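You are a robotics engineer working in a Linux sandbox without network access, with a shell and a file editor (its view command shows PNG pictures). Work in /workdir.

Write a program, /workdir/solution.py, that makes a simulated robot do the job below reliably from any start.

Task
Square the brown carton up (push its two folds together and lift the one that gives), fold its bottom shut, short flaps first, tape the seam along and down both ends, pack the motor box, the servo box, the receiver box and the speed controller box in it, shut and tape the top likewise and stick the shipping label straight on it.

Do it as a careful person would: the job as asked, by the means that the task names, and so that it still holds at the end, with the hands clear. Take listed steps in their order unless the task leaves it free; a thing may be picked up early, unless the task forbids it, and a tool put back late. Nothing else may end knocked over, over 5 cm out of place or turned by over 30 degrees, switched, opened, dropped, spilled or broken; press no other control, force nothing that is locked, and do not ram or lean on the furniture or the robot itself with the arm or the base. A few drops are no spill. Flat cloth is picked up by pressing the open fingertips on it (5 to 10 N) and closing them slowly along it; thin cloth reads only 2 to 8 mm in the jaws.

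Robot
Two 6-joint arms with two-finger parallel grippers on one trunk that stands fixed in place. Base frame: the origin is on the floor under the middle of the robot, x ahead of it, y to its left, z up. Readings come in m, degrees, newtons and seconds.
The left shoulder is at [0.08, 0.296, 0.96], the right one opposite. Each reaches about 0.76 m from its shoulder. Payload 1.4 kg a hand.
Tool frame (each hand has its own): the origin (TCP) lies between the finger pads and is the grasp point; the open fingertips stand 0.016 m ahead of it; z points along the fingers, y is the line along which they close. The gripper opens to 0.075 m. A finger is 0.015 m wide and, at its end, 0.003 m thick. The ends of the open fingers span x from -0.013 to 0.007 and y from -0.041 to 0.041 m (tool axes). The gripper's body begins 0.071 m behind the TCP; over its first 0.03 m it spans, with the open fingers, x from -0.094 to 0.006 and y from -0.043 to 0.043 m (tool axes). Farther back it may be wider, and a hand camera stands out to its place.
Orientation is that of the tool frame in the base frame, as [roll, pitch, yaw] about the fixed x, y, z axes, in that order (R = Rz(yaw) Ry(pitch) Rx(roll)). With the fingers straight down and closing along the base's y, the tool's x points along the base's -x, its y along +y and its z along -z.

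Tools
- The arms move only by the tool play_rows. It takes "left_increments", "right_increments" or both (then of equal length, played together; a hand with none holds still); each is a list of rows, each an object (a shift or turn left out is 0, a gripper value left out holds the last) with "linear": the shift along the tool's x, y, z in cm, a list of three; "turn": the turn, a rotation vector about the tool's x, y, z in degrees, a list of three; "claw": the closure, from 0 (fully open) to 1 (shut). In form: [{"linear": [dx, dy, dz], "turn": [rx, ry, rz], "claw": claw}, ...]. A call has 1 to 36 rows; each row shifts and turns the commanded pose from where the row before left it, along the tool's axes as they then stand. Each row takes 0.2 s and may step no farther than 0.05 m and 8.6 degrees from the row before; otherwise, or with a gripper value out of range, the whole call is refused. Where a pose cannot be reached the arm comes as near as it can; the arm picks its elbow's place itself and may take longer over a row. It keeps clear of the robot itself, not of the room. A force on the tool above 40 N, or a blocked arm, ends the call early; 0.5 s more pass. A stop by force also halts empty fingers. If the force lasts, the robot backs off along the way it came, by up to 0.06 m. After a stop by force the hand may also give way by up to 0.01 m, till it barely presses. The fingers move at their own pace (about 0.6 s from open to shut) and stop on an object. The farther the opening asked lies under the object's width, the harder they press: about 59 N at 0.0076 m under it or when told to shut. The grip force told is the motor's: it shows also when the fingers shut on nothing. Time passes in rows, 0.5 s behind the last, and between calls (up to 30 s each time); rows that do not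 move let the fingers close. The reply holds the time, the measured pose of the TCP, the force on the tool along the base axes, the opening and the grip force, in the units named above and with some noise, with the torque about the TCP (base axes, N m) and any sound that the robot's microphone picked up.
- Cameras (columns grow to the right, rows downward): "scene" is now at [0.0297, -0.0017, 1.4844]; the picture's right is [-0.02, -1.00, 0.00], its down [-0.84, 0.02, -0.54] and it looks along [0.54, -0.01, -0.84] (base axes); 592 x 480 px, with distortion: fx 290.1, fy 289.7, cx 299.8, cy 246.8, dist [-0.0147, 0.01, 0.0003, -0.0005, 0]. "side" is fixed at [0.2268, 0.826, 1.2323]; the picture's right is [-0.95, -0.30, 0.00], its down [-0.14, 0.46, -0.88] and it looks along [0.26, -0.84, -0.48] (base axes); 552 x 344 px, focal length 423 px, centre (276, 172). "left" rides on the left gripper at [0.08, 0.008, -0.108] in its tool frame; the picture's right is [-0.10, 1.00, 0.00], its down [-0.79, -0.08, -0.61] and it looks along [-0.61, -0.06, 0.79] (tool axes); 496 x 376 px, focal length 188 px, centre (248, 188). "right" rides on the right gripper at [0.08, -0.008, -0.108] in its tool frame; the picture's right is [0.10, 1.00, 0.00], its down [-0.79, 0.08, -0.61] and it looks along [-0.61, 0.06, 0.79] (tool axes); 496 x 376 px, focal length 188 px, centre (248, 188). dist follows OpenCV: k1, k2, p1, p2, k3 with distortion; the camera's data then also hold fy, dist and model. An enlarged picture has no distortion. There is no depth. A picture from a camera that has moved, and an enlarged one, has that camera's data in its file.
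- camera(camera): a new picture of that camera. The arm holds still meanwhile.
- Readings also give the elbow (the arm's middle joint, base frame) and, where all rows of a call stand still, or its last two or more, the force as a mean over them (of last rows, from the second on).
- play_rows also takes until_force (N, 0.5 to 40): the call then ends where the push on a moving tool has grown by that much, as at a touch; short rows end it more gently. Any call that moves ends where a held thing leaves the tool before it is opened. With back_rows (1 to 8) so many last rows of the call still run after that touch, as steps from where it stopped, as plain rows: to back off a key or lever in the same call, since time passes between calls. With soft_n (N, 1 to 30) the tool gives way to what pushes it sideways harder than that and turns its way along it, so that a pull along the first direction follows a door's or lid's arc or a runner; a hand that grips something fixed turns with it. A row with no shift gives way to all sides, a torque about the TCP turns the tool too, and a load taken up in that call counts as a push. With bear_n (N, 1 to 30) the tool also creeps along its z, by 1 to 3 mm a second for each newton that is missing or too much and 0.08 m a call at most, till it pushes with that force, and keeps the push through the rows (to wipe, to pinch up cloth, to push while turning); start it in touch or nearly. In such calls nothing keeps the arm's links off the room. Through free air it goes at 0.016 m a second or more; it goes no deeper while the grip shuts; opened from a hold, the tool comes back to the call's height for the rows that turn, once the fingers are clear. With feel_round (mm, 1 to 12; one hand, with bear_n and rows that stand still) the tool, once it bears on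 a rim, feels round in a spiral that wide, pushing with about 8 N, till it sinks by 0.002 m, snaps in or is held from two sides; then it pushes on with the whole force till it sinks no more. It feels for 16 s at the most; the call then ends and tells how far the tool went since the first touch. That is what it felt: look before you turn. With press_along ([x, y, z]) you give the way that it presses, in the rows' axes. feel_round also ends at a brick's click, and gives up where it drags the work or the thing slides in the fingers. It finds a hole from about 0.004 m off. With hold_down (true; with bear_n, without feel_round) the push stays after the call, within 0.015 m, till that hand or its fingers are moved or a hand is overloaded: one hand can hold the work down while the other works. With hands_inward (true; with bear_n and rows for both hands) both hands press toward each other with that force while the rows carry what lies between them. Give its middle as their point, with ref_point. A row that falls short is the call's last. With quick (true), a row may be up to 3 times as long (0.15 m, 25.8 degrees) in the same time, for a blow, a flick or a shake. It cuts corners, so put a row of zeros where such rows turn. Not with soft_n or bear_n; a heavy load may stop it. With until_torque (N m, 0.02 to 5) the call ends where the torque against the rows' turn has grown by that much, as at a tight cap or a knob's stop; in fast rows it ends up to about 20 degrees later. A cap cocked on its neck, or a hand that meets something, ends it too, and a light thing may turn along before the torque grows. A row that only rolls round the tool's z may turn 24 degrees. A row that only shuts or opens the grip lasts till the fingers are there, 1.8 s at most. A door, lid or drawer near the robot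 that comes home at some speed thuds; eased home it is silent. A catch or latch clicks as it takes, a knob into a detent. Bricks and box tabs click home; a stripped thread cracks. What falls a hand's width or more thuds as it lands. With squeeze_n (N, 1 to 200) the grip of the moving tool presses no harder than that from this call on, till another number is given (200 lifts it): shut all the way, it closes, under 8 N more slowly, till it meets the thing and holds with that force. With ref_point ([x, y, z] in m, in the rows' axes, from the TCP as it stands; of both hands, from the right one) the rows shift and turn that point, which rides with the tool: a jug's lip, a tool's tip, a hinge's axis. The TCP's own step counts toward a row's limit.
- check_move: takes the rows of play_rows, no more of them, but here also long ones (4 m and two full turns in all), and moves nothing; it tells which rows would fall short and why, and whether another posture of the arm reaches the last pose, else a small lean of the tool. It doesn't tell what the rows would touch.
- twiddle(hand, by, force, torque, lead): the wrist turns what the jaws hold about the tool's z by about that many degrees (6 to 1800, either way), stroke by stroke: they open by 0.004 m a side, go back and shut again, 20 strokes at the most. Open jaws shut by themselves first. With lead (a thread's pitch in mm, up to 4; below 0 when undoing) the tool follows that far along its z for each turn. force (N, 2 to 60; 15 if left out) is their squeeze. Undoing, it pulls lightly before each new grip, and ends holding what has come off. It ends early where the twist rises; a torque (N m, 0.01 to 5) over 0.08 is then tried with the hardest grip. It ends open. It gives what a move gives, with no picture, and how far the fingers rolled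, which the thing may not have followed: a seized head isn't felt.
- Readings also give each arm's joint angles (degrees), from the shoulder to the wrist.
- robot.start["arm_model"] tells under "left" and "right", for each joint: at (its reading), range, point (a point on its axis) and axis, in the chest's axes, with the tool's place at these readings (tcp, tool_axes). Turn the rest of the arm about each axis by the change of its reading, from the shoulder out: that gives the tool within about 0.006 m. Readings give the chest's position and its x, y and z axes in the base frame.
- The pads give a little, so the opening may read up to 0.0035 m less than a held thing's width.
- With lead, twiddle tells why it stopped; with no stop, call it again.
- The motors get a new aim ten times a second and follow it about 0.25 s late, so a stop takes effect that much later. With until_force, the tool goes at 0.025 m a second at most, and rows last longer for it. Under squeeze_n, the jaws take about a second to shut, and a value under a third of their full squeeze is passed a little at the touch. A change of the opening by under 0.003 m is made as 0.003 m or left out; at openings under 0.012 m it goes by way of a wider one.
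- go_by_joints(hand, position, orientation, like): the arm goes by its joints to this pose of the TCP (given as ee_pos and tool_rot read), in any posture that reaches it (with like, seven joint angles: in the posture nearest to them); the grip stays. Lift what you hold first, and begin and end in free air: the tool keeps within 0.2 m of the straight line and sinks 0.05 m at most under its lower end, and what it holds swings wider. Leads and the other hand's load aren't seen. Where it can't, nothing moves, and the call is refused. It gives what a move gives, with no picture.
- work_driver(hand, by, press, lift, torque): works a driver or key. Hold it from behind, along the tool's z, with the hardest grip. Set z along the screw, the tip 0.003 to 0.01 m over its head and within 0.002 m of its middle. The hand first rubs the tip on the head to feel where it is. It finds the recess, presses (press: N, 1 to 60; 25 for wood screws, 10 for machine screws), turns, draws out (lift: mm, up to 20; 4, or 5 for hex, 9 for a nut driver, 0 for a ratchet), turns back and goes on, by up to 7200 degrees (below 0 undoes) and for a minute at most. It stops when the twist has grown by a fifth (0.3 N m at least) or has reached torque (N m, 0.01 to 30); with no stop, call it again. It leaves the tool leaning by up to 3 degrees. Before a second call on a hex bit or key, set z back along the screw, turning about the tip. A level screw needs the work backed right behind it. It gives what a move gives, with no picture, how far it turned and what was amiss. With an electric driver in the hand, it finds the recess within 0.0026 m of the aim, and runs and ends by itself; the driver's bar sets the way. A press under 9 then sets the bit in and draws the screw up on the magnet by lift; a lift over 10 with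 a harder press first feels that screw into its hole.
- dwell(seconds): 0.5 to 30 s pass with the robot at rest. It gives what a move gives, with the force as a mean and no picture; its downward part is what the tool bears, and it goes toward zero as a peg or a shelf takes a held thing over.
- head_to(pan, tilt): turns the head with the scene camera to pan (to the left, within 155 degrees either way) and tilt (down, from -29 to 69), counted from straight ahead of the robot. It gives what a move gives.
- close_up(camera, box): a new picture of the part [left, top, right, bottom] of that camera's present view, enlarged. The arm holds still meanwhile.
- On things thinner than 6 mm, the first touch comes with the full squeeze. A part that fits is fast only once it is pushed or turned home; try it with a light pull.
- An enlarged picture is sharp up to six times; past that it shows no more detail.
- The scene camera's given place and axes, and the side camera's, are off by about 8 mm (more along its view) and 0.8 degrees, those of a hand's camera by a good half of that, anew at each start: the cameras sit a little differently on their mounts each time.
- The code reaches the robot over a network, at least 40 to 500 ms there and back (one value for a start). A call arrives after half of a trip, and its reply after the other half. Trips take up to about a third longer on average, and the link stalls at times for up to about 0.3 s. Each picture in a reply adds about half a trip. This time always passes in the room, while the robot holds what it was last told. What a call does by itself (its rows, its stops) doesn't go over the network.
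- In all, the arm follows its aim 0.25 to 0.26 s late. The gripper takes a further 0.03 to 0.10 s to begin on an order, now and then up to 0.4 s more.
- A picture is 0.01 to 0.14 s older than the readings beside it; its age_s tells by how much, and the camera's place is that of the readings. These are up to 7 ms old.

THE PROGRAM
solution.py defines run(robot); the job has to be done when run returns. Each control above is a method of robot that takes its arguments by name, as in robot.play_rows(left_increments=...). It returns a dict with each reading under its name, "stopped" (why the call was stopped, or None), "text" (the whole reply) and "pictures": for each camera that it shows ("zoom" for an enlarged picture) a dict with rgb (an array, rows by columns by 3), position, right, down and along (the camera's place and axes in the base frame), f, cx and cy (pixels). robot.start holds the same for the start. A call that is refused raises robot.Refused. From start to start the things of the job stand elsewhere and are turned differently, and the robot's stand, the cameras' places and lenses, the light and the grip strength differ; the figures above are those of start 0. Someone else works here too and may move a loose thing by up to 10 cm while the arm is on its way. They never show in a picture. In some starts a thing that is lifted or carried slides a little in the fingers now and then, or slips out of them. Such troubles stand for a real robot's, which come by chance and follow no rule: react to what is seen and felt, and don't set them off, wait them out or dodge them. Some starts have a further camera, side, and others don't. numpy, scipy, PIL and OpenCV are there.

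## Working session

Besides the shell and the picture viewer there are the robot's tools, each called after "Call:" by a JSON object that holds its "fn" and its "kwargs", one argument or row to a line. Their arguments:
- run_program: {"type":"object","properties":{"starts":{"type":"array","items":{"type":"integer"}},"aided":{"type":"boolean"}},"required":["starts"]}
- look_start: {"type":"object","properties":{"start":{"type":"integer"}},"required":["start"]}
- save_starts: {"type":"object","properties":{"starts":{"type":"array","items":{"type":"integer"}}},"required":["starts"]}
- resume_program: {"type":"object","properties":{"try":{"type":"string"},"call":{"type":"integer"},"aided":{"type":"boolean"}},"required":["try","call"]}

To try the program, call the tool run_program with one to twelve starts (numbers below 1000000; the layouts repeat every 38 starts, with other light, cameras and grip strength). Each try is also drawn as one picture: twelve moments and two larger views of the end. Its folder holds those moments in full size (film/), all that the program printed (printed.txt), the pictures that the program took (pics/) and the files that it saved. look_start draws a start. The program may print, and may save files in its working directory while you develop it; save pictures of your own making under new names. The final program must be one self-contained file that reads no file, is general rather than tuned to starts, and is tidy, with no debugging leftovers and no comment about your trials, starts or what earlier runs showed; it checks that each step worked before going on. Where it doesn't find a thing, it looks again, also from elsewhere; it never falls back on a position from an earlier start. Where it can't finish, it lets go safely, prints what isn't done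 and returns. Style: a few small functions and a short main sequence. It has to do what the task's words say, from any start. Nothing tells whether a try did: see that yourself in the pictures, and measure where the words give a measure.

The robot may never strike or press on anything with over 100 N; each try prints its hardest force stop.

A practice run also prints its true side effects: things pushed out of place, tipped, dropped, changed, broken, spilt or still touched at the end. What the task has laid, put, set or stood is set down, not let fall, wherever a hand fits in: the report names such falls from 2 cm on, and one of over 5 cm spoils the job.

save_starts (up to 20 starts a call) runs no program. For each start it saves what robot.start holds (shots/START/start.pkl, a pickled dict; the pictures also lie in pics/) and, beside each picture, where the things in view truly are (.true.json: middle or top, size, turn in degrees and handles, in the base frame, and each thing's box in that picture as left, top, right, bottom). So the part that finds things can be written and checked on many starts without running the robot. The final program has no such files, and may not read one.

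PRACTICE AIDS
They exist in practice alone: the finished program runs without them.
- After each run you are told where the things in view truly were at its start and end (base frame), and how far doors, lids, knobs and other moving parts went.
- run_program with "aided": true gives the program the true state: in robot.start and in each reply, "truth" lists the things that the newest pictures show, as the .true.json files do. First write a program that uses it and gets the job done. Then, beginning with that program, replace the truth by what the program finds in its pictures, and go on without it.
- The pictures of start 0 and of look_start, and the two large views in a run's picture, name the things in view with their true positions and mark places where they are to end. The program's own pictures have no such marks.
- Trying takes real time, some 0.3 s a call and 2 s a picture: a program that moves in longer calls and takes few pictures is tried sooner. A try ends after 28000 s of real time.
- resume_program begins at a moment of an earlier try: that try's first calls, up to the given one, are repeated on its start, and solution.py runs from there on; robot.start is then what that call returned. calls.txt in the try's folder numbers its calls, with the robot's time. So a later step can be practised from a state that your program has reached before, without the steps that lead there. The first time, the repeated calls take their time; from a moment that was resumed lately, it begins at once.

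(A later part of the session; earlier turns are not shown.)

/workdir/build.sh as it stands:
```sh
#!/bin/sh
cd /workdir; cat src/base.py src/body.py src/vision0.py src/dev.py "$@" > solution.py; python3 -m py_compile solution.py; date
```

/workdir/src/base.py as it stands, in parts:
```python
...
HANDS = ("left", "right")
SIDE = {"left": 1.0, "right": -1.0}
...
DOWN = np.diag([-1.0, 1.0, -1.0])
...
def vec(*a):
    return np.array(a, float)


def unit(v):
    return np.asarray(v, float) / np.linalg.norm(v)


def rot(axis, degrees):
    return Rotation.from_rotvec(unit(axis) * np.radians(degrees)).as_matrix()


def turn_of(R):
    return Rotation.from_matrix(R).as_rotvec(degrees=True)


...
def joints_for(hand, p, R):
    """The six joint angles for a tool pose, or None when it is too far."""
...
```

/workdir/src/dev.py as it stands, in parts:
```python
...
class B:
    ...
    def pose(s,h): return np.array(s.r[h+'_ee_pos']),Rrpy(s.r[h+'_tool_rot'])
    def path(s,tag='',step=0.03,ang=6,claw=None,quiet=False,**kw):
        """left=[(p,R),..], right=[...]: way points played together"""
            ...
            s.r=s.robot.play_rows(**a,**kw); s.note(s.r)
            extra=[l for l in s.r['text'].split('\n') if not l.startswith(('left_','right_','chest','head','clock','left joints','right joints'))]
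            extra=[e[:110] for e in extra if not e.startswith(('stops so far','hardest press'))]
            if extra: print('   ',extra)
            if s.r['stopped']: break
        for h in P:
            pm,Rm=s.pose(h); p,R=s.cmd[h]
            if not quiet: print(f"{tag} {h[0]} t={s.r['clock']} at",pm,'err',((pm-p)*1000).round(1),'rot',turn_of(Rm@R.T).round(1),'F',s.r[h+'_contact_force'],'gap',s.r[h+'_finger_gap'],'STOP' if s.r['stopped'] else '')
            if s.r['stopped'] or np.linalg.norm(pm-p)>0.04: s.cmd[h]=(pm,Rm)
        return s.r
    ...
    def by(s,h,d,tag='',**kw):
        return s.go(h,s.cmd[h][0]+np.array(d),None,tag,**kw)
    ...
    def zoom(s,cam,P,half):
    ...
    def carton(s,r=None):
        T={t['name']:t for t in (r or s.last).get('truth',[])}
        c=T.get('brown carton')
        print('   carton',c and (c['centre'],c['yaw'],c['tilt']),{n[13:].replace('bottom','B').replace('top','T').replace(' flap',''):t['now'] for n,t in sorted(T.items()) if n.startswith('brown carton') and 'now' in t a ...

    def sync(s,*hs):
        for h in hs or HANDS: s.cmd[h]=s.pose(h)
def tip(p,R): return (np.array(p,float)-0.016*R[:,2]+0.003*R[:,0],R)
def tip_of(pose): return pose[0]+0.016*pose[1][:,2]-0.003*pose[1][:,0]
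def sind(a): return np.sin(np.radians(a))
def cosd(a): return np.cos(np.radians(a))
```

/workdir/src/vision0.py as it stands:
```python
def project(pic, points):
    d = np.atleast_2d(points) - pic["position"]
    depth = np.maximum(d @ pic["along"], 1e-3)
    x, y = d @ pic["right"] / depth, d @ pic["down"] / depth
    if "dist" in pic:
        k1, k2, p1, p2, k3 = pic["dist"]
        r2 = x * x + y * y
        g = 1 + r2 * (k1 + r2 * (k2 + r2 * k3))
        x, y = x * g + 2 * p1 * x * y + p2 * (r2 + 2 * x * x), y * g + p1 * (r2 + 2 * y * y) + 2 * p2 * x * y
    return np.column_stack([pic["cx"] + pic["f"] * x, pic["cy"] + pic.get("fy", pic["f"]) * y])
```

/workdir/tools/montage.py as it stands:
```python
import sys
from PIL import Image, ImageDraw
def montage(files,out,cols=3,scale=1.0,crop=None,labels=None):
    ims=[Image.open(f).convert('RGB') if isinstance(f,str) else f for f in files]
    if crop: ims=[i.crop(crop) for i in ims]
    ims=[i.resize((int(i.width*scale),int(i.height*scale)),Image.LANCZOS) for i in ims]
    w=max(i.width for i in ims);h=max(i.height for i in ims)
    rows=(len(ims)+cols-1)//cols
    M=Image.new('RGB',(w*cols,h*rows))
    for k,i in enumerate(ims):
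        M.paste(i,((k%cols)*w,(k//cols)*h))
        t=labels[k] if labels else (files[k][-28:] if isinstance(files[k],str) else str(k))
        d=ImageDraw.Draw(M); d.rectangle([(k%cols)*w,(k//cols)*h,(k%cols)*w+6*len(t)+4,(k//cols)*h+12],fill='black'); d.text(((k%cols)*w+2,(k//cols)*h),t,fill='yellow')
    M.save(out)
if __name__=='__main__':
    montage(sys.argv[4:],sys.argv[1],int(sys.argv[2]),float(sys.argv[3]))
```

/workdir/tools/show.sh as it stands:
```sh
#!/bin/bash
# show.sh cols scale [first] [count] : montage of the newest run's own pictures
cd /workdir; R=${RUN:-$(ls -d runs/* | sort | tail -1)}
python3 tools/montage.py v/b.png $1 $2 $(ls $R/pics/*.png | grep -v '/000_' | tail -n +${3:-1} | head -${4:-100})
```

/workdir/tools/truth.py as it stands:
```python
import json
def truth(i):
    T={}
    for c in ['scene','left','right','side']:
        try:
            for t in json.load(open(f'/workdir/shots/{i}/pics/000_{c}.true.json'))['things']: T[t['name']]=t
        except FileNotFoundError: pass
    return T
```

```bash
cd /workdir && cat > exp/e3.py <<'EOF'
def run(robot):
    b=B(robot)
    def see(c='scene'):
        b.zoom(c,vec(0.37,0.08,0.75),0.28); b.carton()
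    def geom():
        I=b.T['brown carton inside']; a=rot(Z,I['yaw'])@X; bb=np.cross(Z,a)
        C=vec(*I['top'][:2],0.72)+0.045*bb
        return a,bb,C-0.105*a,C+0.105*a,I['yaw']
    first=True
    for tl,tr,dr in [(35,45,0.0045),(35,45,0.003),(35,45,0.006),(35,45,0.0015)]:
        a,bb,fl,hr,yaw=geom()
        RL=rot(bb,-tl)@rot(Z,yaw+90)@DOWN; RR=rot(bb,tr)@rot(Z,yaw+90)@DOWN
        print('trial',tl,tr,dr)
        g=0.012 if first else 0.004
        b.path('over',left=[tip(fl-g*a+0.03*Z,RL),tip(fl-g*a+0.01*Z,RL),tip(fl-g*a-0.003*Z,RL)],right=[tip(hr+0.17*a+0.03*Z,RR),tip(hr+0.17*a+0.01*Z,RR),tip(hr+0.17*a-0.004*Z,RR)],claw=1,quiet=True,step=0.03 if first else 0.01)
        first=False
        zl,zr=[tip_of(b.pose(h))[2]-0.72+0.00013*b.r[h+'_contact_force'][2] for h in HANDS]; print('table',zl,zr,[b.r[h+'_contact_force'][2] for h in HANDS])
        zr+=dr+0.001
        def rep(tag):
            l,r=tip_of(b.pose('left')),tip_of(b.pose('right'))
            print(tag,'span %.1f'%(1000*np.linalg.norm(l-r)),'zl %.1f zr %.1f'%(1000*(l[2]-.72),1000*(r[2]-.72)),'FL',b.r['left_contact_force'],'FR',b.r['right_contact_force'],'rotR',turn_of(b.pose('right')[1]@RR.T).round(1),b.r['stopped'])
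            return np.linalg.norm(l-r)
        b.path('in',right=[tip(hr+0.17*a+zr*Z,RR),tip(hr+(0.15-g)*a+zr*Z,RR)],step=0.005,quiet=True); rep('in')
        opened=False
        for k in range(1,8):
            b.path('push',right=[tip(hr+(0.15-g-0.008*k)*a+(zr+0.006*max(0,k-1))*Z,RR)],step=0.004,quiet=True)
            s=rep('push%d'%k)
            if k in (3,5): see()
            if b.r['stopped'] or abs(b.r['right_contact_force'][1])>32: break
        see()
        if b.T['brown carton back wall']['now']<172: break
        b.path('down',right=[tip(hr+(0.15-g)*a+(zr+0.003)*Z,RR),tip(hr+0.17*a+(zr+0.003)*Z,RR)],step=0.01,quiet=True)
        b.by('left',0.02*Z,quiet=True)
        see(); b.sync()
EOF
./build.sh exp/e3.py
```

```text
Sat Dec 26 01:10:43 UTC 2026
```

Call:
{"fn": "run_program", "kwargs": {
  "starts": [15],
  "aided": true
}}

```text
start 15: the program ran to its end; ended at 41 s after 26 calls; force stops 0; side effects: spares carton is still touched; spares carton right is still touched; picture: runs/011_start15/film.png
truly, at the start (base frame, m): brown carton middle [0.373, 0.127, 0.722], turned -94.0 degrees; motor box middle [0.569, -0.27, 0.739], turned -101.0 degrees; brown carton inside top [0.328, 0.13, 0.798], turned -94.0 degrees; servo box middle [0.447, -0.374, 0.735], turned 75.0 degrees; receiver box middle [0.429, -0.224, 0.732], turned 34.0 degrees; speed controller box middle [0.54, -0.132, 0.734], turned -75.0 degrees; shipping label middle [0.555, 0.377, 0.795], turned -91.0 degrees; brown carton left wall middle [0.375, 0.157, 0.728], turned to 2.0 degrees (shut 90.0, open 0.0); brown carton left bottom flap middle [0.29, 0.162, 0.728], turned to 0.0 degrees (shut 90.0, open 0.0); brown carton front bottom flap middle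 [0.284, 0.133, 0.722], turned to 0.0 degrees (shut 90.0, open 0.0); brown carton left top flap middle [0.46, 0.152, 0.728], turned to 0.0 degrees (shut 90.0, open 0.0); brown carton front top flap middle [0.462, 0.122, 0.722], turned to 0.0 degrees (shut 90.0, open 0.0); brown carton back wall middle [0.364, -0.022, 0.731], turned to 178.0 degrees (shut 90.0, open 0.0); brown carton back bottom flap middle [0.275, -0.017, 0.731], turned to 0.0 degrees (shut 90.0, open 0.0); brown carton back top flap middle [0.452, -0.028, 0.731], turned to 0.0 degrees (shut 90.0, open 0.0); brown carton right wall middle [0.362, -0.053, 0.724], turned to 2.0 degrees (shut 90.0, open 0.0)
truly, at the end (base frame, m): brown carton middle [0.381, 0.169, 0.722], turned -92.0 degrees; motor box middle [0.569, -0.27, 0.739], turned -101.0 degrees; brown carton inside top [0.337, 0.17, 0.799], turned -92.0 degrees; servo box middle [0.447, -0.374, 0.735], turned 75.0 degrees; receiver box middle [0.429, -0.224, 0.732], turned 34.0 degrees; speed controller box middle [0.54, -0.132, 0.734], turned -75.0 degrees; shipping label middle [0.555, 0.377, 0.795], turned -91.0 degrees; brown carton left wall middle [0.383, 0.201, 0.742], turned to 12.1 degrees (shut 90.0, open 0.0); brown carton right wall middle [0.375, -0.01, 0.737], turned to 12.1 degrees (shut 90.0, open 0.0); brown carton back wall middle [0.376, 0.022, 0.757], turned to 167.9 degrees (shut 90.0, open 0.0); brown carton left bottom flap middle [0.298, 0.204, 0.742], turned to 0.0 degrees (shut 90.0, open 0.0); brown carton right bottom flap middle [0.29, -0.006, 0.738], turned to 0.8 degrees (shut 90.0, open 0.0); brown carton left top flap middle [0.467, 0.198, 0.742], turned to 0.0 degrees (shut 90.0, open 0.0); brown carton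 front bottom flap middle [0.293, 0.172, 0.722], turned to 0.3 degrees (shut 90.0, open 0.0); brown carton back bottom flap middle [0.287, 0.026, 0.757], turned to 0.0 degrees (shut 90.0, open 0.0); brown carton front top flap middle [0.47, 0.166, 0.722], turned to 0.1 degrees (shut 90.0, open 0.0)
truly, parts that move: brown carton left wall turns from 90 (shut) to 0 (open) degrees: 2 at the start, 2 to 12.1 on the way, 12.1 at the end; brown carton left bottom flap turns from 90 (shut) to 0 (open) degrees: 0 at the start, 0 to 0 on the way, 0 at the end; brown carton front bottom flap turns from 90 (shut) to 0 (open) degrees: 0 at the start, 0 to 0.3 on the way, 0.3 at the end; brown carton left top flap turns from 90 (shut) to 0 (open) degrees: 0 at the start, 0 to 0 on the way, 0 at the end; brown carton front top flap turns from 90 (shut) to 0 (open) degrees: 0 at the start, 0 to 0.1 on the way, 0.1 at the end; brown carton back wall turns from 90 (shut) to 0 (open) degrees: 178 at the start, 167.9 to 178 on the way, 167.9 at the end; brown carton back bottom flap turns from 90 (shut) to 0 (open) degrees: 0 at the start, 0 to 0 on the way, 0 at the end; brown carton back top flap turns from 90 (shut) to 0 (open) degrees: 0 at the start, 0 to 0 on the way, 0 at the end
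trial 35 45 0.0045
table 0.005720296373156434 0.0008280481398223198 [14.1, 8.1]
in span 360.3 zl 4.0 zr 6.4 FL [-0.2, 4.8, 14.6] FR [1.2, -0.8, -1.1] rotR [-0.1  0.1  0.2] None
push1 span 357.4 zl 3.9 zr 3.5 FL [0.7, 4.6, 13.5] FR [-2.0, -7.2, 2.6] rotR [-1.5  0.2  0.1] None
push2 span 355.9 zl 3.9 zr 3.0 FL [0.8, 5.0, 13.3] FR [1.0, -13.6, 1.8] rotR [-3.7  0.3  0.1] None
push3 span 355.0 zl 3.9 zr 3.2 FL [-0.6, 4.9, 13.5] FR [0.3, -18.0, 2.5] rotR [-5.9  0.2 -0.1] None
   carton ([0.376, 0.14, 0.724], -94.0, 1) {'left wall': 2.0, 'right wall': 2.0}
push4 span 354.6 zl 3.9 zr 3.8 FL [0.8, 5.8, 13.0] FR [0.2, -17.8, 1.9] rotR [-8.4  0.1 -0.2] None
push5 span 353.8 zl 3.9 zr 4.0 FL [0.0, 5.6, 13.5] FR [-1.1, -20.7, 1.3] rotR [-10.4   0.1  -0.4] None
   carton ([0.376, 0.141, 0.724], -95.0, 1) {'left wall': 2.0, 'right wall': 2.0}
push6 span 350.0 zl 3.3 zr 14.0 FL [3.1, 12.9, 17.9] FR [-0.4, -36.1, 0.0] rotR [-9.8  1.1 -1.8] None
   carton ([0.376, 0.148, 0.724], -95.0, 1) {'left wall': 5.3, 'right wall': 5.3}
   carton ([0.378, 0.141, 0.722], -93.0, 0) {'left wall': 2.0, 'right wall': 2.0}
trial 35 45 0.003
table 0.005521290230124553 0.000911644551591188 [9.1, 7.4]
in span 359.2 zl 4.5 zr 4.5 FL [0.5, 3.3, 9.3] FR [0.8, -2.2, 1.5] rotR [0.1 0.1 0.4] None
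push1 span 357.6 zl 4.5 zr 1.0 FL [0.8, 3.6, 9.6] FR [0.5, -7.8, 0.9] rotR [-1.7  0.2  0.3] None
push2 span 356.4 zl 4.3 zr 1.0 FL [0.9, 3.4, 9.6] FR [-0.7, -14.6, 2.4] rotR [-3.8  0.3  0.2] None
push3 span 355.8 zl 4.3 zr 1.5 FL [1.2, 4.9, 10.3] FR [1.5, -12.3, -2.1] rotR [-6.3  0.   0.3] None
   carton ([0.378, 0.145, 0.722], -93.0, 0) {'left wall': 2.0, 'right wall': 2.0}
push4 span 354.7 zl 4.3 zr 1.4 FL [2.0, 8.1, 11.5] FR [-1.0, -17.5, -0.8] rotR [-8.   0.1  0.1] None
push5 span 354.2 zl 4.1 zr 2.5 FL [3.0, 8.6, 13.9] FR [-0.8, -17.5, -2.1] rotR [-10.2   0.3   0.2] None
   carton ([0.377, 0.149, 0.723], -94.0, 0) {'left wall': 2.0, 'right wall': 2.0}
push6 span 353.6 zl 4.0 zr 4.8 FL [2.5, 10.6, 13.8] FR [-0.4, -19.6, -3.8] rotR [-11.8   0.4   0.1] None
push7 span 345.5 zl 2.2 zr 27.6 FL [2.2, 18.5, 25.1] FR [0.3, -31.5, 1.6] rotR [-5.8  0.2 -3. ] None
   carton ([0.381, 0.169, 0.722], -92.0, 0) {'left wall': 12.1, 'right B': 0.8, 'right wall': 12.1}
```

```bash
cd /workdir && tools/show.sh 3 0.7 && cat runs/011_start15/calls.txt | tr '\n' ';'
```

```text
1 3.7 s play_rows;2 6.6 s play_rows;3 7.8 s play_rows;4 9.3 s play_rows;5 10.7 s play_rows;6 11.0 s close_up;7 12.6 s play_rows;8 14.1 s play_rows;9 14.4 s close_up;10 18.0 s play_rows;11 18.3 s close_up;12 21.3 s play_rows;13 22.3 s play_rows;14 22.6 s close_up;15 24.8 s play_rows;16 27.1 s play_rows;17 28.3 s play_rows;18 29.7 s play_rows;19 31.1 s play_rows;20 31.5 s close_up;21 33.0 s play_rows;22 34.5 s play_rows;23 34.8 s close_up;24 36.4 s play_rows;25 40.0 s play_rows;26 40.3 s close_up;
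```

View /workdir/v/b.png

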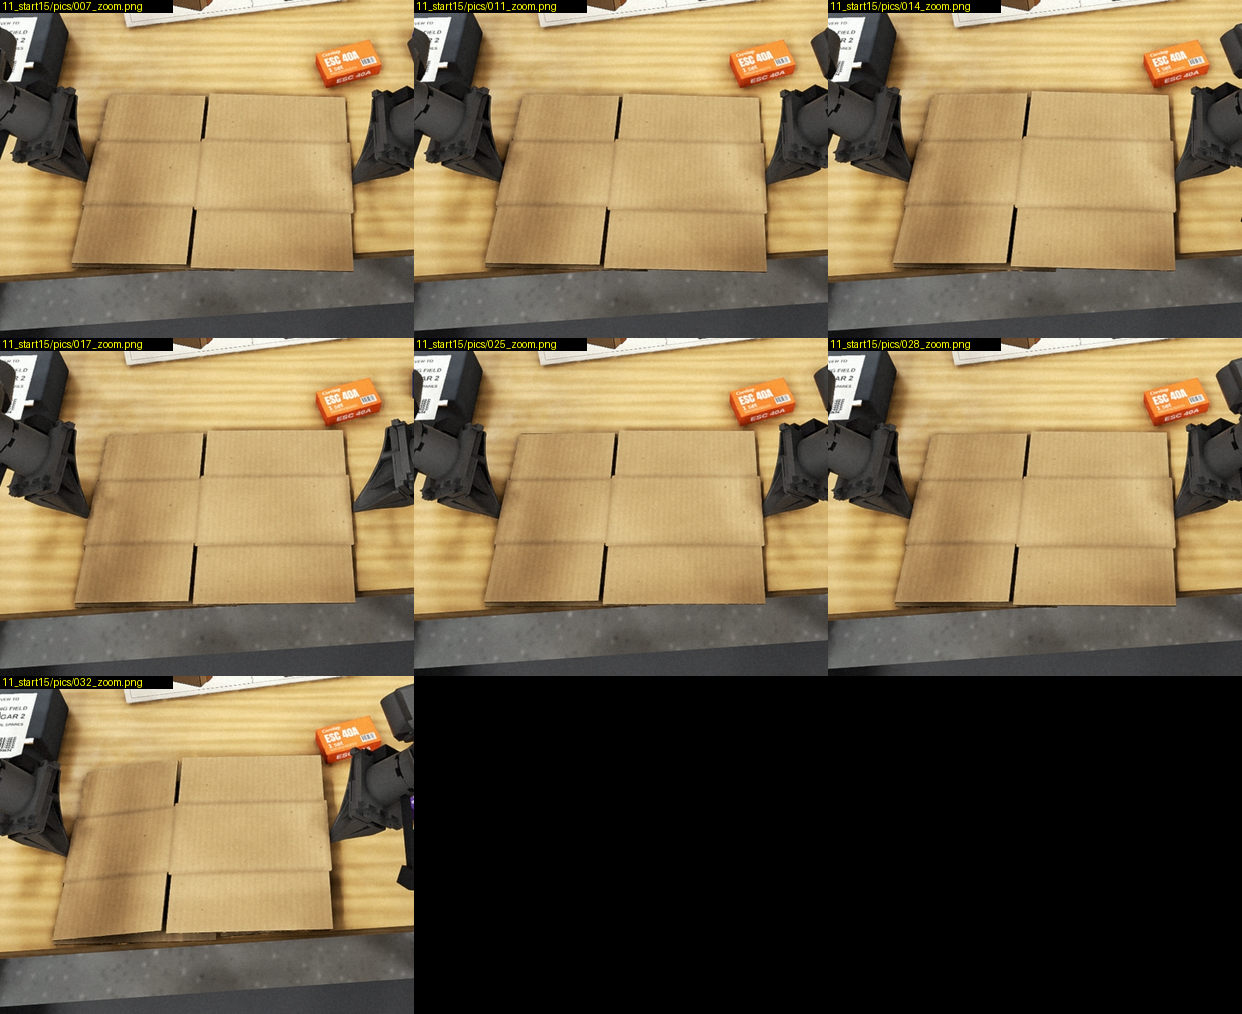

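```bash
cd /workdir && cat >> src/base.py <<'EOF'


def pose_at(hand, q):
    """The tool pose for six joint angles."""
    s = SIDE[hand]
    plane = rot(Z, -s * q[0])
    link = plane @ rot(Y, q[1] + q[2] + q[3] - 90)
    arm = 0.02 * X + rot(Y, q[1]) @ (0.264 * Z) + rot(Y, q[1] + q[2] - 90) @ vec(0.245, 0, 0.06)
    R = link @ rot(Z, s * (q[4] - 90)) @ rot(Y, 90) @ rot(Z, 180) @ rot(Z, -s * q[5])
    return vec(0.06, 0.3 * s, 0.96) + plane @ arm + 0.074 * link[:, 0] + R @ vec(0.044, 0, 0.1663), R
EOF
cat > /tmp/t.py <<'EOF'
exec(open('/workdir/tools/common.py').read())
for h in HANDS:
  for R in (DOWN, rot(X,30)@rot(Y,-20)@rot(Z,40)@DOWN):
    p=vec(0.35,0.1*SIDE[h],0.8); q=joints_for(h,p,R); p2,R2=pose_at(h,q); print(q,p2-p,turn_of(R2.T@R))
EOF
python3 /tmp/t.py
```

```text
[30.9133 35.9952 99.6656 44.3392 90.     30.9133] [0.088 0.    0.   ] [   0.    0. -180.]
[ 44.411   34.8655 103.5821  47.4791 125.0979  80.8767] [0.0633 0.0375 0.0482] [   0.    0. -180.]
[30.9133 35.9952 99.6656 44.3392 90.     30.9133] [0.088 0.    0.   ] [   0.   -0. -180.]
[ 27.9662  16.5934 136.4819  -5.7736  75.2508  -2.275 ] [0.0633 0.0375 0.0482] [   0.   -0. -180.]
```

```bash
cd /workdir && sed -i 's/ @ rot(Y, 90) @ rot(Z, 180) @ rot(Z, -s \* q\[5\])/ @ rot(Y, 90) @ rot(Z, -s * q[5])/' src/base.py && python3 /tmp/t.py
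cat >> src/dev.py <<'EOF'
def jac(hand,q,local=(0,0,0)):
    p0,R0=pose_at(hand,q); J=np.zeros((6,6)); local=np.array(local,float)
    for i in range(6):
        d=np.zeros(6); d[i]=0.01; p,R=pose_at(hand,q+d)
        J[:3,i]=(p+R@local-p0-R0@local)/np.radians(0.01); J[3:,i]=turn_of(R@R0.T)/0.01
    return J
KP=vec(80,80,80,16,16,16)
def loaded(hand,pose,force,local=(-0.003,0,0.016)):
    """command that makes the tool push with force (base axes) at the local point"""
    q=joints_for(hand,*pose)
    return pose_at(hand,q+np.degrees(jac(hand,q,local)[:3].T@force/KP))
def jlog(b,h):
    qm=np.array(b.r[h+'_joint angles']); qm=np.delete(qm,2); qc=joints_for(h,*b.cmd[h]); W=np.r_[b.r[h+'_contact_force'],b.r[h+'_torque']]
    tau=-jac(h,joints_for(h,*b.pose(h))).T@W
    print('   J',h[0],'dq',(qc-joints_for(h,*b.pose(h))).round(1),'tau',tau.round(2))
EOF
cat > exp/e4.py <<'EOF'
def run(robot):
    b=B(robot)
    def see(c='scene'):
        b.zoom(c,vec(0.37,0.08,0.75),0.28); b.carton()
    I=b.T['brown carton inside']; yaw=I['yaw']; a=rot(Z,yaw)@X; bb=np.cross(Z,a)
    C=vec(*I['top'][:2],0.72)+0.045*bb; fl,hr=C-0.105*a,C+0.105*a
    R0=rot(Z,yaw+90)@DOWN
    RL=rot(bb,-40)@R0; RR=rot(bb,45)@R0
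    g=0.006
    b.path('over',left=[tip(fl-g*a+0.03*Z,RL),tip(fl-g*a+0.01*Z,RL),tip(fl-g*a-0.001*Z,RL)],right=[tip(hr+0.17*a+0.03*Z,RR),tip(hr+0.17*a+0.01*Z,RR),tip(hr+0.17*a-0.004*Z,RR)],claw=1,quiet=True)
    zl,zr=[tip_of(b.pose(h))[2]-0.72+0.00013*b.r[h+'_contact_force'][2] for h in HANDS]; print('table',zl,zr)
    zr+=0.0045
    def rep(tag):
        l,r=tip_of(b.pose('left')),tip_of(b.pose('right'))
        print(tag,'t',b.r['clock'],'span %.1f'%(1000*np.linalg.norm(l-r)),'al %.1f zl %.1f zr %.1f'%(1000*(l-fl)@a,1000*(l[2]-.72),1000*(r[2]-.72)),'FL',b.r['left_contact_force'],'FR',b.r['right_contact_force'],b.r['stopped'])
        jlog(b,'left'); jlog(b,'right')
    b.path('in',right=[tip(hr+0.17*a+zr*Z,RR),tip(hr+(0.15-g)*a+zr*Z,RR)],step=0.005,quiet=True); rep('in')
    L0=tip_of(b.pose('left')); L0[2]=0.72+zl
    def poses(th,P,tilt,lift=0):
        d=vec(0.21+0.15*cosd(th),0,0)[0]*a+(0.15*sind(th)+lift)*Z
        u=unit(d)
        return dict(left=[loaded('left',tip(L0,RL),P*(u@a)*a-4*Z)],right=[loaded('right',tip(L0+d+(zr-zl-0.0052)*Z,rot(bb,tilt)@R0),-P*u)])
    for th,P,tilt,lift in [(2,8,45,0),(2,16,48,0.01),(2,22,55,0.02),(5,26,62,0.02),(15,26,68,0.015),(30,26,68,0.01),(45,26,65,0.01),(60,25,60,0.01),(75,20,55,0.01),(90,16,55,0.01),(105,14,50,0.01)]:
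        b.path('s',**poses(th,P,tilt,lift),step=0.006,quiet=True); rep('th %d P %d'%(th,P)); see()
        if b.r['stopped']: break
EOF
./build.sh exp/e4.py
```

```text
[30.9133 35.9952 99.6656 44.3392 90.     30.9133] [-0.  0.  0.] [-0.  0.  0.]
[ 44.411   34.8655 103.5821  47.4791 125.0979  80.8767] [ 0. -0. -0.] [-0.  0.  0.]
[30.9133 35.9952 99.6656 44.3392 90.     30.9133] [-0.  0.  0.] [0. 0. 0.]
[ 27.9662  16.5934 136.4819  -5.7736  75.2508  -2.275 ] [ 0.  0. -0.] [-0.  0. -0.]
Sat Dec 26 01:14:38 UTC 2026
```

Call:
{"fn": "run_program", "kwargs": {
  "starts": [15],
  "aided": true
}}

```text
start 15: the program ran to its end; ended at 12 s after 8 calls; force stops 1, the hardest at 42 N; side effects: spares carton is still touched; spares carton right is still touched; picture: runs/012_start15/film.png
truly, at the start (base frame, m): brown carton middle [0.373, 0.127, 0.722], turned -94.0 degrees; motor box middle [0.569, -0.27, 0.739], turned -101.0 degrees; brown carton inside top [0.328, 0.13, 0.798], turned -94.0 degrees; servo box middle [0.447, -0.374, 0.735], turned 75.0 degrees; receiver box middle [0.429, -0.224, 0.732], turned 34.0 degrees; speed controller box middle [0.54, -0.132, 0.734], turned -75.0 degrees; shipping label middle [0.555, 0.377, 0.795], turned -91.0 degrees; brown carton left wall middle [0.375, 0.157, 0.728], turned to 2.0 degrees (shut 90.0, open 0.0); brown carton left bottom flap middle [0.29, 0.162, 0.728], turned to 0.0 degrees (shut 90.0, open 0.0); brown carton front bottom flap middle [0.284, 0.133, 0.722], turned to 0.0 degrees (shut 90.0, open 0.0); brown carton left top flap middle [0.46, 0.152, 0.728], turned to 0.0 degrees (shut 90.0, open 0.0); brown carton front top flap middle [0.462, 0.122, 0.722], turned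 to 0.0 degrees (shut 90.0, open 0.0); brown carton back wall middle [0.364, -0.022, 0.731], turned to 178.0 degrees (shut 90.0, open 0.0); brown carton back bottom flap middle [0.275, -0.017, 0.731], turned to 0.0 degrees (shut 90.0, open 0.0); brown carton back top flap middle [0.452, -0.028, 0.731], turned to 0.0 degrees (shut 90.0, open 0.0); brown carton right wall middle [0.362, -0.053, 0.724], turned to 2.0 degrees (shut 90.0, open 0.0)
truly, at the end (base frame, m): brown carton middle [0.372, 0.127, 0.722], turned -93.0 degrees; motor box middle [0.569, -0.27, 0.739], turned -101.0 degrees; brown carton inside top [0.327, 0.128, 0.799], turned -93.0 degrees; servo box middle [0.447, -0.374, 0.735], turned 75.0 degrees; receiver box middle [0.429, -0.224, 0.732], turned 34.0 degrees; speed controller box middle [0.54, -0.132, 0.734], turned -75.0 degrees; shipping label middle [0.555, 0.377, 0.795], turned -91.0 degrees; brown carton left wall middle [0.373, 0.157, 0.729], turned to 2.0 degrees (shut 90.0, open 0.0); brown carton right wall middle [0.364, -0.053, 0.724], turned to 2.0 degrees (shut 90.0, open 0.0); brown carton right bottom flap middle [0.279, -0.049, 0.724], turned to 0.0 degrees (shut 90.0, open 0.0); brown carton left bottom flap middle [0.288, 0.161, 0.729], turned to 0.0 degrees (shut 90.0, open 0.0); brown carton back wall middle [0.365, -0.023, 0.731], turned to 178.0 degrees (shut 90.0, open 0.0); brown carton left top flap middle [0.458, 0.153, 0.729], turned to 0.0 degrees (shut 90.0, open 0.0); brown carton back bottom flap middle [0.276, -0.019, 0.731], turned to 0.0 degrees (shut 90.0, open 0.0); brown carton front bottom flap middle [0.283, 0.131, 0.722], turned to 0.1 degrees (shut 90.0, open 0.0); brown carton front top flap middle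 [0.461, 0.123, 0.722], turned to 0.0 degrees (shut 90.0, open 0.0)
truly, parts that move: brown carton left wall turns from 90 (shut) to 0 (open) degrees: 2 at the start, 2 to 2.2 on the way, 2 at the end; brown carton left bottom flap turns from 90 (shut) to 0 (open) degrees: 0 at the start, 0 to 0 on the way, 0 at the end; brown carton front bottom flap turns from 90 (shut) to 0 (open) degrees: 0 at the start, 0 to 0.1 on the way, 0.1 at the end; brown carton left top flap turns from 90 (shut) to 0 (open) degrees: 0 at the start, 0 to 0 on the way, 0 at the end; brown carton front top flap turns from 90 (shut) to 0 (open) degrees: 0 at the start, 0 to 0 on the way, 0 at the end; brown carton back wall turns from 90 (shut) to 0 (open) degrees: 178 at the start, 177.8 to 178 on the way, 178 at the end; brown carton back bottom flap turns from 90 (shut) to 0 (open) degrees: 0 at the start, 0 to 0 on the way, 0 at the end; brown carton back top flap turns from 90 (shut) to 0 (open) degrees: 0 at the start, 0 to 0 on the way, 0 at the end
table 0.006312373190042459 0.0010496332018689002
in t 6.2 span 359.6 al -5.3 zl 5.1 zr 5.7 FL [-1.4, 2.4, 10.0] FR [0.3, -0.9, 0.4] None
   J l dq [ 0.3  0.3  0.6 -1.7  0.8 -0.3] tau [ 0.64  2.7   0.48 -0.95  0.53 -0.14]
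   J r dq [ 0.  -0.   0.2 -0.6  0.1  0.6] tau [0.27 0.14 0.1  0.02 0.01 0.03]
th 2 P 8 t 7.8 span 353.5 al -0.7 zl 5.1 zr 4.2 FL [5.1, 17.7, 14.7] FR [-5.4, -12.5, 3.9] None
   J l dq [ 1.1  0.8  0.5 -0.4 -2.7  0.5] tau [ 5.84  6.    4.25  0.46 -0.83  0.31]
   J r dq [ 0.5  0.   0.1 -2.9 -4.7  2. ] tau [ 2.75 -0.48 -2.59 -1.42 -0.73  0.27]
   carton ([0.374, 0.132, 0.722], -94.0, 0) {'left wall': 2.0, 'right wall': 2.0}
th 2 P 16 t 10.0 span 349.1 al 4.0 zl 4.7 zr 5.7 FL [3.6, 28.9, 24.2] FR [0.7, -22.4, 0.5] None
   J l dq [ 1.7  1.2  1.   0.1 -7.7  2. ] tau [ 9.07  8.4   4.61 -0.59 -1.87  0.43]
   J r dq [  0.9  -0.3  -0.3  -3.6 -10.4   3.2] tau [ 6.58 -0.58 -1.24 -0.65 -2.48  0.64]
   carton ([0.372, 0.13, 0.722], -94.0, 0) {'left wall': 2.1, 'right wall': 2.1}
    ['stopped in row 2 (left hand): the force on the tool passed its limit at 42 N (the readings are from after the ']
th 2 P 22 t 11.7 span 357.2 al 2.0 zl 5.7 zr 1.1 FL [-0.1, 2.4, 5.9] FR [1.0, -2.3, 0.1] stopped in row 2 (left hand): the force on the tool passed its limit at 42 N (the readings are from after the stop); the commanded pose is now the measured one
   J l dq [0. 0. 0. 0. 0. 0.] tau [ 0.74  1.72  0.56 -0.44  0.21 -0.07]
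   J r dq [0. 0. 0. 0. 0. 0.] tau [ 0.89  0.12  0.23  0.08 -0.29 -0.01]
   carton ([0.372, 0.127, 0.722], -93.0, 0) {'left wall': 2.0, 'right wall': 2.0}
```

```bash
cd /workdir && sed -i 's/^KP=vec.*/KP=vec(350,400,350,14,14,12)/' src/dev.py && python3 - <<'EOF'
s=open('exp/e4.py').read()
s=s.replace("tip(L0,RL),P*(u@a)*a-4*Z)","tip(L0+up*Z,RL),P*u*vec(1,1,0.5))").replace("def poses(th,P,tilt,lift=0):","def poses(th,P,tilt,lift=0):\n        up=0.004*(P>10)")
s=s.replace("[(2,8,45,0),(2,16,48,0.01),(2,22,55,0.02),(5,26,62,0.02),(15,26,68,0.015),(30,26,68,0.01),(45,26,65,0.01),(60,25,60,0.01),(75,20,55,0.01),(90,16,55,0.01),(105,14,50,0.01)]",
"[(2,8,45,0),(2,16,48,0.015),(2,22,55,0.025),(5,26,62,0.025),(15,28,68,0.02),(30,28,68,0.02),(45,26,65,0.02),(60,25,60,0.015),(75,20,55,0.015),(90,16,55,0.015),(105,14,50,0.015)]")
open('exp/e4.py','w').write(s)
EOF
./build.sh exp/e4.py
```

```text
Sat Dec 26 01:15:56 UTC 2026
```

Call:
{"fn": "run_program", "kwargs": {
  "starts": [15],
  "aided": true
}}

```text
start 15: the program ran to its end; ended at 33 s after 24 calls; force stops 0; side effects: spares carton back is still touched; spares carton right bottom is still touched; spares carton left is still touched; spares carton left bottom is still touched; picture: runs/013_start15/film.png
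truly, at the start (base frame, m): brown carton middle [0.373, 0.127, 0.722], turned -94.0 degrees; motor box middle [0.569, -0.27, 0.739], turned -101.0 degrees; brown carton inside top [0.328, 0.13, 0.798], turned -94.0 degrees; servo box middle [0.447, -0.374, 0.735], turned 75.0 degrees; receiver box middle [0.429, -0.224, 0.732], turned 34.0 degrees; speed controller box middle [0.54, -0.132, 0.734], turned -75.0 degrees; shipping label middle [0.555, 0.377, 0.795], turned -91.0 degrees; brown carton left wall middle [0.375, 0.157, 0.728], turned to 2.0 degrees (shut 90.0, open 0.0); brown carton left bottom flap middle [0.29, 0.162, 0.728], turned to 0.0 degrees (shut 90.0, open 0.0); brown carton front bottom flap middle [0.284, 0.133, 0.722], turned to 0.0 degrees (shut 90.0, open 0.0); brown carton left top flap middle [0.46, 0.152, 0.728], turned to 0.0 degrees (shut 90.0, open 0.0); brown carton front top flap middle [0.462, 0.122, 0.722], turned to 0.0 degrees (shut 90.0, open 0.0); brown carton back wall middle [0.364, -0.022, 0.731], turned to 178.0 degrees (shut 90.0, open 0.0); brown carton back bottom flap middle [0.275, -0.017, 0.731], turned to 0.0 degrees (shut 90.0, open 0.0); brown carton back top flap middle [0.452, -0.028, 0.731], turned to 0.0 degrees (shut 90.0, open 0.0); brown carton right wall middle [0.362, -0.053, 0.724], turned to 2.0 degrees (shut 90.0, open 0.0)
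truly, at the end (base frame, m): brown carton middle [0.408, 0.074, 0.755], turned -99.0 degrees; motor box middle [0.569, -0.27, 0.739], turned -101.0 degrees; brown carton inside top [0.372, 0.065, 0.836], turned -99.0 degrees; servo box middle [0.447, -0.374, 0.735], turned 75.0 degrees; receiver box middle [0.429, -0.224, 0.732], turned 34.0 degrees; speed controller box middle [0.54, -0.132, 0.734], turned -75.0 degrees; shipping label middle [0.555, 0.377, 0.795], turned -91.0 degrees; brown carton left bottom flap middle [0.354, 0.229, 0.846], turned to 2.4 degrees (shut 90.0, open 0.0); brown carton right bottom flap middle [0.323, 0.022, 0.812], turned to -0.0 degrees (shut 90.0, open 0.0); brown carton left wall middle [0.437, 0.22, 0.834], turned to 135.0 degrees (shut 90.0, open 0.0); brown carton right wall middle [0.406, 0.012, 0.801], turned to 135.0 degrees (shut 90.0, open 0.0); brown carton back bottom flap middle [0.348, 0.169, 0.891], turned to -0.0 degrees (shut 90.0, open 0.0); brown carton front bottom flap middle [0.321, 0.085, 0.767], turned to 0.3 degrees (shut 90.0, open 0.0); brown carton back wall middle [0.436, 0.157, 0.88], turned to 45.0 degrees (shut 90.0, open 0.0); brown carton left top flap middle [0.521, 0.209, 0.822], turned to 0.0 degrees (shut 90.0, open 0.0); brown carton right top flap middle [0.49, 0.001, 0.79], turned to -0.0 degrees (shut 90.0, open 0.0)
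truly, parts that move: brown carton left wall turns from 90 (shut) to 0 (open) degrees: 2 at the start, 2 to 135 on the way, 135 at the end; brown carton left bottom flap turns from 90 (shut) to 0 (open) degrees: 0 at the start, 0 to 2.4 on the way, 2.4 at the end; brown carton front bottom flap turns from 90 (shut) to 0 (open) degrees: 0 at the start, 0 to 0.3 on the way, 0.3 at the end; brown carton left top flap turns from 90 (shut) to 0 (open) degrees: 0 at the start, 0 to 0 on the way, 0 at the end; brown carton front top flap turns from 90 (shut) to 0 (open) degrees: 0 at the start, 0 to 0 on the way, 0 at the end; brown carton back wall turns from 90 (shut) to 0 (open) degrees: 178 at the start, 45 to 178 on the way, 45 at the end; brown carton back bottom flap turns from 90 (shut) to 0 (open) degrees: 0 at the start, 0 to 0 on the way, -0 at the end; brown carton back top flap turns from 90 (shut) to 0 (open) degrees: 0 at the start, 0 to 0 on the way, 0 at the end
 15 P 28 t 16.8 span 337.6 al 15.3 zl 30.2 zr 54.5 FL [2.8, 35.1, 0.2] FR [-1.2, -29.8, 5.2] None
   J l dq [  0.9   0.4   0.4   2.2 -10.4   3.8] tau [11.09  1.62  2.84  1.43 -4.61  1.09]
   J r dq [ 1.5  0.3 -0.2 -2.6 -4.7  2.4] tau [ 8.39  1.08 -0.3  -0.32 -1.11  0.41]
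   carton ([0.372, 0.121, 0.731], -93.0, 5) {'left wall': 30.7, 'right wall': 30.7}
th 30 P 28 t 19.4 span 282.6 al 47.3 zl 68.5 zr 126.0 FL [-1.6, 23.4, 7.6] FR [-0.4, -9.3, 12.6] None
   J l dq [ 0.2  0.5  0.1 -2.2  1.9  1.2] tau [ 6.74  2.42  1.11 -0.38 -1.76  0.43]
   J r dq [ 0.6  0.6 -0.1  1.1  8.7 -2.4] tau [ 2.63  3.71  1.48  0.17  1.83 -0.21]
   carton ([0.364, 0.087, 0.753], -93.0, 18) {'left wall': 75.9, 'right wall': 75.9}
th 45 P 26 t 21.9 span 251.5 al 55.6 zl 81.6 zr 141.9 FL [-3.0, 12.2, 3.9] FR [-1.8, -3.3, 6.1] None
   J l dq [-0.2  0.   0.6 -4.6  6.9 -0.4] tau [ 3.3   0.85 -0.21 -0.56 -0.89  0.14]
   J r dq [ 0.1  0.2 -0.1  0.9  6.3 -1.7] tau [ 0.54  1.7   0.37 -0.07  1.13 -0.18]
   carton ([0.361, 0.079, 0.759], -92.0, 21) {'left wall': 92.2, 'right wall': 92.2}
th 60 P 25 t 24.7 span 221.3 al 58.6 zl 83.8 zr 150.1 FL [-1.7, 4.4, 1.7] FR [-2.8, -2.7, 4.9] None
   J l dq [-0.5 -0.   0.2 -4.1  8.9 -1.2] tau [ 1.11  0.31 -0.23 -0.29 -0.39  0.05]
   J r dq [-0.   0.2 -0.4  1.6  2.8 -1.3] tau [ 0.06  1.39  0.02 -0.21  0.89 -0.12]
   carton ([0.361, 0.075, 0.76], -92.0, 22) {'left wall': 106.5, 'right wall': 106.5}
th 75 P 20 t 27.4 span 201.5 al 54.7 zl 74.9 zr 154.5 FL [2.2, 2.7, -2.8] FR [0.3, -2.1, -3.0] None
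   J l dq [-0.8 -0.3  0.4 -4.  10.1 -1.1] tau [ 1.05 -0.4   0.58  0.58 -0.52  0.13]
   J r dq [ 0.1  0.2 -0.8  0.6  0.3 -0. ] tau [ 0.71 -1.07 -0.89 -0.22 -0.45  0.19]
   carton ([0.386, 0.075, 0.756], -94.0, 18) {'left wall': 115.1, 'right wall': 115.1}
th 90 P 16 t 30.1 span 179.3 al 49.1 zl 66.2 zr 158.1 FL [-0.8, 0.4, -2.5] FR [-2.9, -2.3, 1.2] None
   J l dq [-0.8 -0.1 -0.  -3.4 10.  -1.9] tau [ 0.02 -0.78 -0.41  0.15 -0.4   0.14]
   J r dq [-0.   0.2 -0.  -0.4  0.3  0.2] tau [-0.21  0.26 -0.75 -0.44  0.35  0.05]
   carton ([0.41, 0.074, 0.755], -96.0, 13) {'left wall': 122.7, 'right wall': 122.7}
th 105 P 14 t 32.8 span 151.2 al 45.3 zl 61.6 zr 146.5 FL [0.1, 4.2, -3.1] FR [-5.7, -8.4, 0.9] None
   J l dq [-0.7 -0.3  0.2 -3.4 10.1 -2. ] tau [ 1.34 -0.85 -0.13  0.28 -0.36  0.19]
   J r dq [ 0.1  0.1 -0.7 -1.1 -0.6  0.2] tau [ 0.51 -0.42 -2.69 -1.59  0.27  0.27]
   carton ([0.408, 0.074, 0.755], -99.0, 12) {'left B': 2.4, 'left wall': 135.0, 'right wall': 135.0}
```

```bash
cd /workdir && head -22 runs/013_start15/printed.txt | cut -c1-200; tools/show.sh 4 0.52 3 8
```

```text
table 0.006487639817120961 0.0010766513196485685
in t 6.2 span 360.6 al -6.0 zl 5.0 zr 5.8 FL [-0.5, 3.8, 11.0] FR [2.1, -0.8, 0.1] None
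   J l dq [ 0.3  0.3  0.6 -1.6  0.7 -0.2] tau [ 1.14  3.24  1.   -0.81  0.43 -0.12]
   J r dq [ 0.   0.   0.1 -0.5 -0.   0.2] tau [ 0.55  0.43  0.79  0.34 -0.12  0.01]
th 2 P 8 t 7.8 span 355.6 al -4.2 zl 8.4 zr 7.0 FL [0.0, 6.8, -0.6] FR [-1.5, -6.7, 2.6] None
   J l dq [ 0.5 -0.1  0.3  0.9 -3.8  1.2] tau [ 2.18  0.09  0.37  0.29 -0.92  0.27]
   J r dq [ 0.1 -0.1 -0.1 -1.3 -3.1  1. ] tau [ 1.62  0.13 -0.81 -0.55 -0.51  0.16]
   carton ([0.375, 0.134, 0.722], -94.0, 0) {'left wall': 2.0, 'right wall': 2.0}
th 2 P 16 t 9.9 span 352.6 al -1.5 zl 12.8 zr 21.7 FL [2.7, 12.7, -1.5] FR [2.4, -11.0, -5.2] None
   J l dq [ 0.7 -0.1  0.2  2.7 -8.1  2.3] tau [ 4.19  0.49  1.55  0.97 -2.06  0.4 ]
   J r dq [ 0.4 -0.1 -0.5 -1.8 -5.9  2. ] tau [ 3.59 -1.34 -0.24  0.16 -2.16  0.52]
   carton ([0.375, 0.132, 0.725], -94.0, 1) {'left wall': 7.0, 'right wall': 7.0}
th 2 P 22 t 11.9 span 348.6 al 1.4 zl 15.7 zr 34.7 FL [-1.2, 14.5, 1.1] FR [-0.5, -15.4, 2.8] None
   J l dq [0. 0. 0. 0. 0. 0.] tau [ 4.58  0.51  0.42  0.1  -2.07  0.38]
   J r dq [ 0.6  0.  -0.2 -2.2 -5.7  2. ] tau [ 4.35  0.31 -0.55 -0.45 -1.16  0.24]
   carton ([0.374, 0.13, 0.725], -94.0, 2) {'left wall': 14.3, 'right wall': 14.3}
th 5 P 26 t 15.1 span 343.4 al 14.1 zl 29.5 zr 31.3 FL [3.9, 32.5, -1.0] FR [-2.0, -27.0, 4.3] None
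   J l dq [ 0.8  0.6  0.3  2.  -9.4  3.4] tau [10.36  1.49  3.08  1.74 -4.63  1.09]
   J r dq [ 1.2  0.2 -0.4 -2.7 -8.5  2.9] tau [ 7.41  0.4  -1.02 -0.71 -1.54  0.4 ]
   carton ([0.372, 0.122, 0.731], -94.0, 5) {'left wall': 16.0, 'right wall': 16.0}
th 15 P 28 t 16.8 span 337.6 al 15.3 zl 30.2 zr 54.5 FL [2.8, 35.1, 0.2] FR [-1.2, -29.8, 5.2] None
   J l dq [  0.9   0.4   0.4   2.2 -10.4   3.8] tau [11.09  1.62  2.84  1.43 -4.61  1.09]
```

View /workdir/v/b.png

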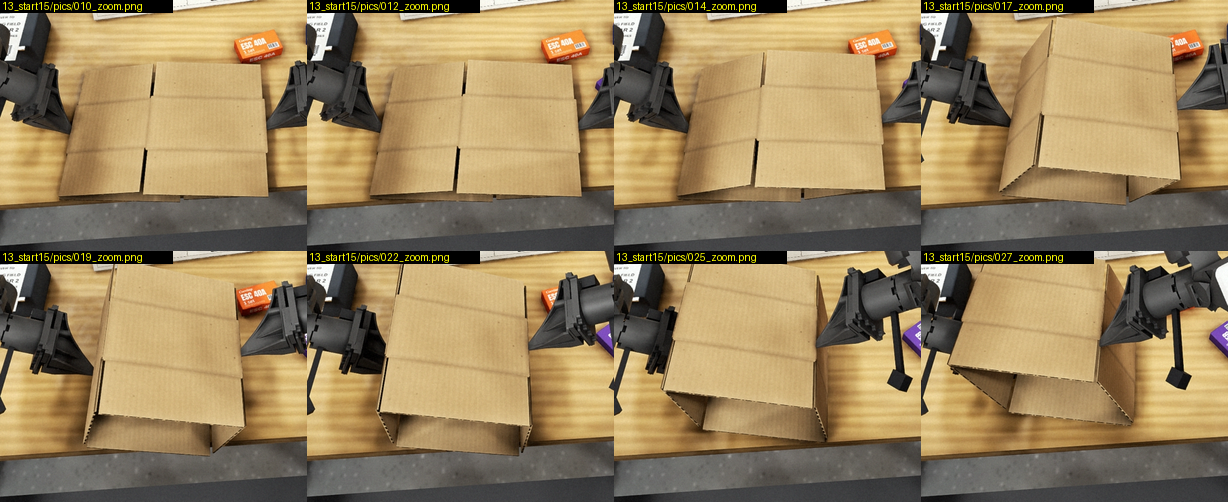

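```bash
cd /workdir && sed -i "s/if s.r\['stopped'\] or np.linalg.norm(pm-p)>0.04: s.cmd\[h\]=(pm,Rm)/if s.r['stopped']: s.cmd[h]=(pm,Rm)/" src/dev.py && python3 - <<'EOF'
s=open('exp/e4.py').read()
s=s[:s.index("    for th,P,tilt,lift in")]
s=s.replace("up=0.004*(P>10)","up=0.0").replace("        jlog(b,'left'); jlog(b,'right')\n","")
s+='''
    def do(seq,tag):
        W=[poses(*x) for x in seq]
        b.path('s',left=[w['left'][0] for w in W],right=[w['right'][0] for w in W],step=0.008,quiet=True); rep(tag); see()
    do([(2,8,45,0),(2,16,48,0.015),(5,20,52,0.025),(15,19,55,0.02)],'15')
    do([(30,17,58,0.015),(45,15,58,0.015)],'45')
    do([(60,12,58,0.01),(75,9,55,0.01),(90,7,55,0.01)],'90')
    do([(75,0,55,0),(60,-3,55,0),(45,-6,55,0.005)],'back')
    do([(60,3,58,0.005),(75,5,55,0.005),(90,6,55,0.005)],'90')
    for i in range(2):
        b.r=robot.dwell(seconds=10); rep('dwell'); see()
    do([(75,0,55,0),(60,-3,55,0),(50,-6,55,0.005)],'back')
    do([(60,3,58,0.005),(75,5,55,0.005),(90,6,55,0.005),(105,6,55,0.005),(118,6,55,0.005)],'118')
    for i in range(2):
        b.r=robot.dwell(seconds=10); rep('dwell'); see()
    do([(105,0,55,0),(90,-3,55,0),(75,-6,55,0.005),(60,-6,55,0.005)],'back')
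    b.r=robot.dwell(seconds=20); see()
'''
open('exp/e4.py','w').write(s)
EOF
./build.sh exp/e4.py
```

```text
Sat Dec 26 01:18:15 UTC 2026
```

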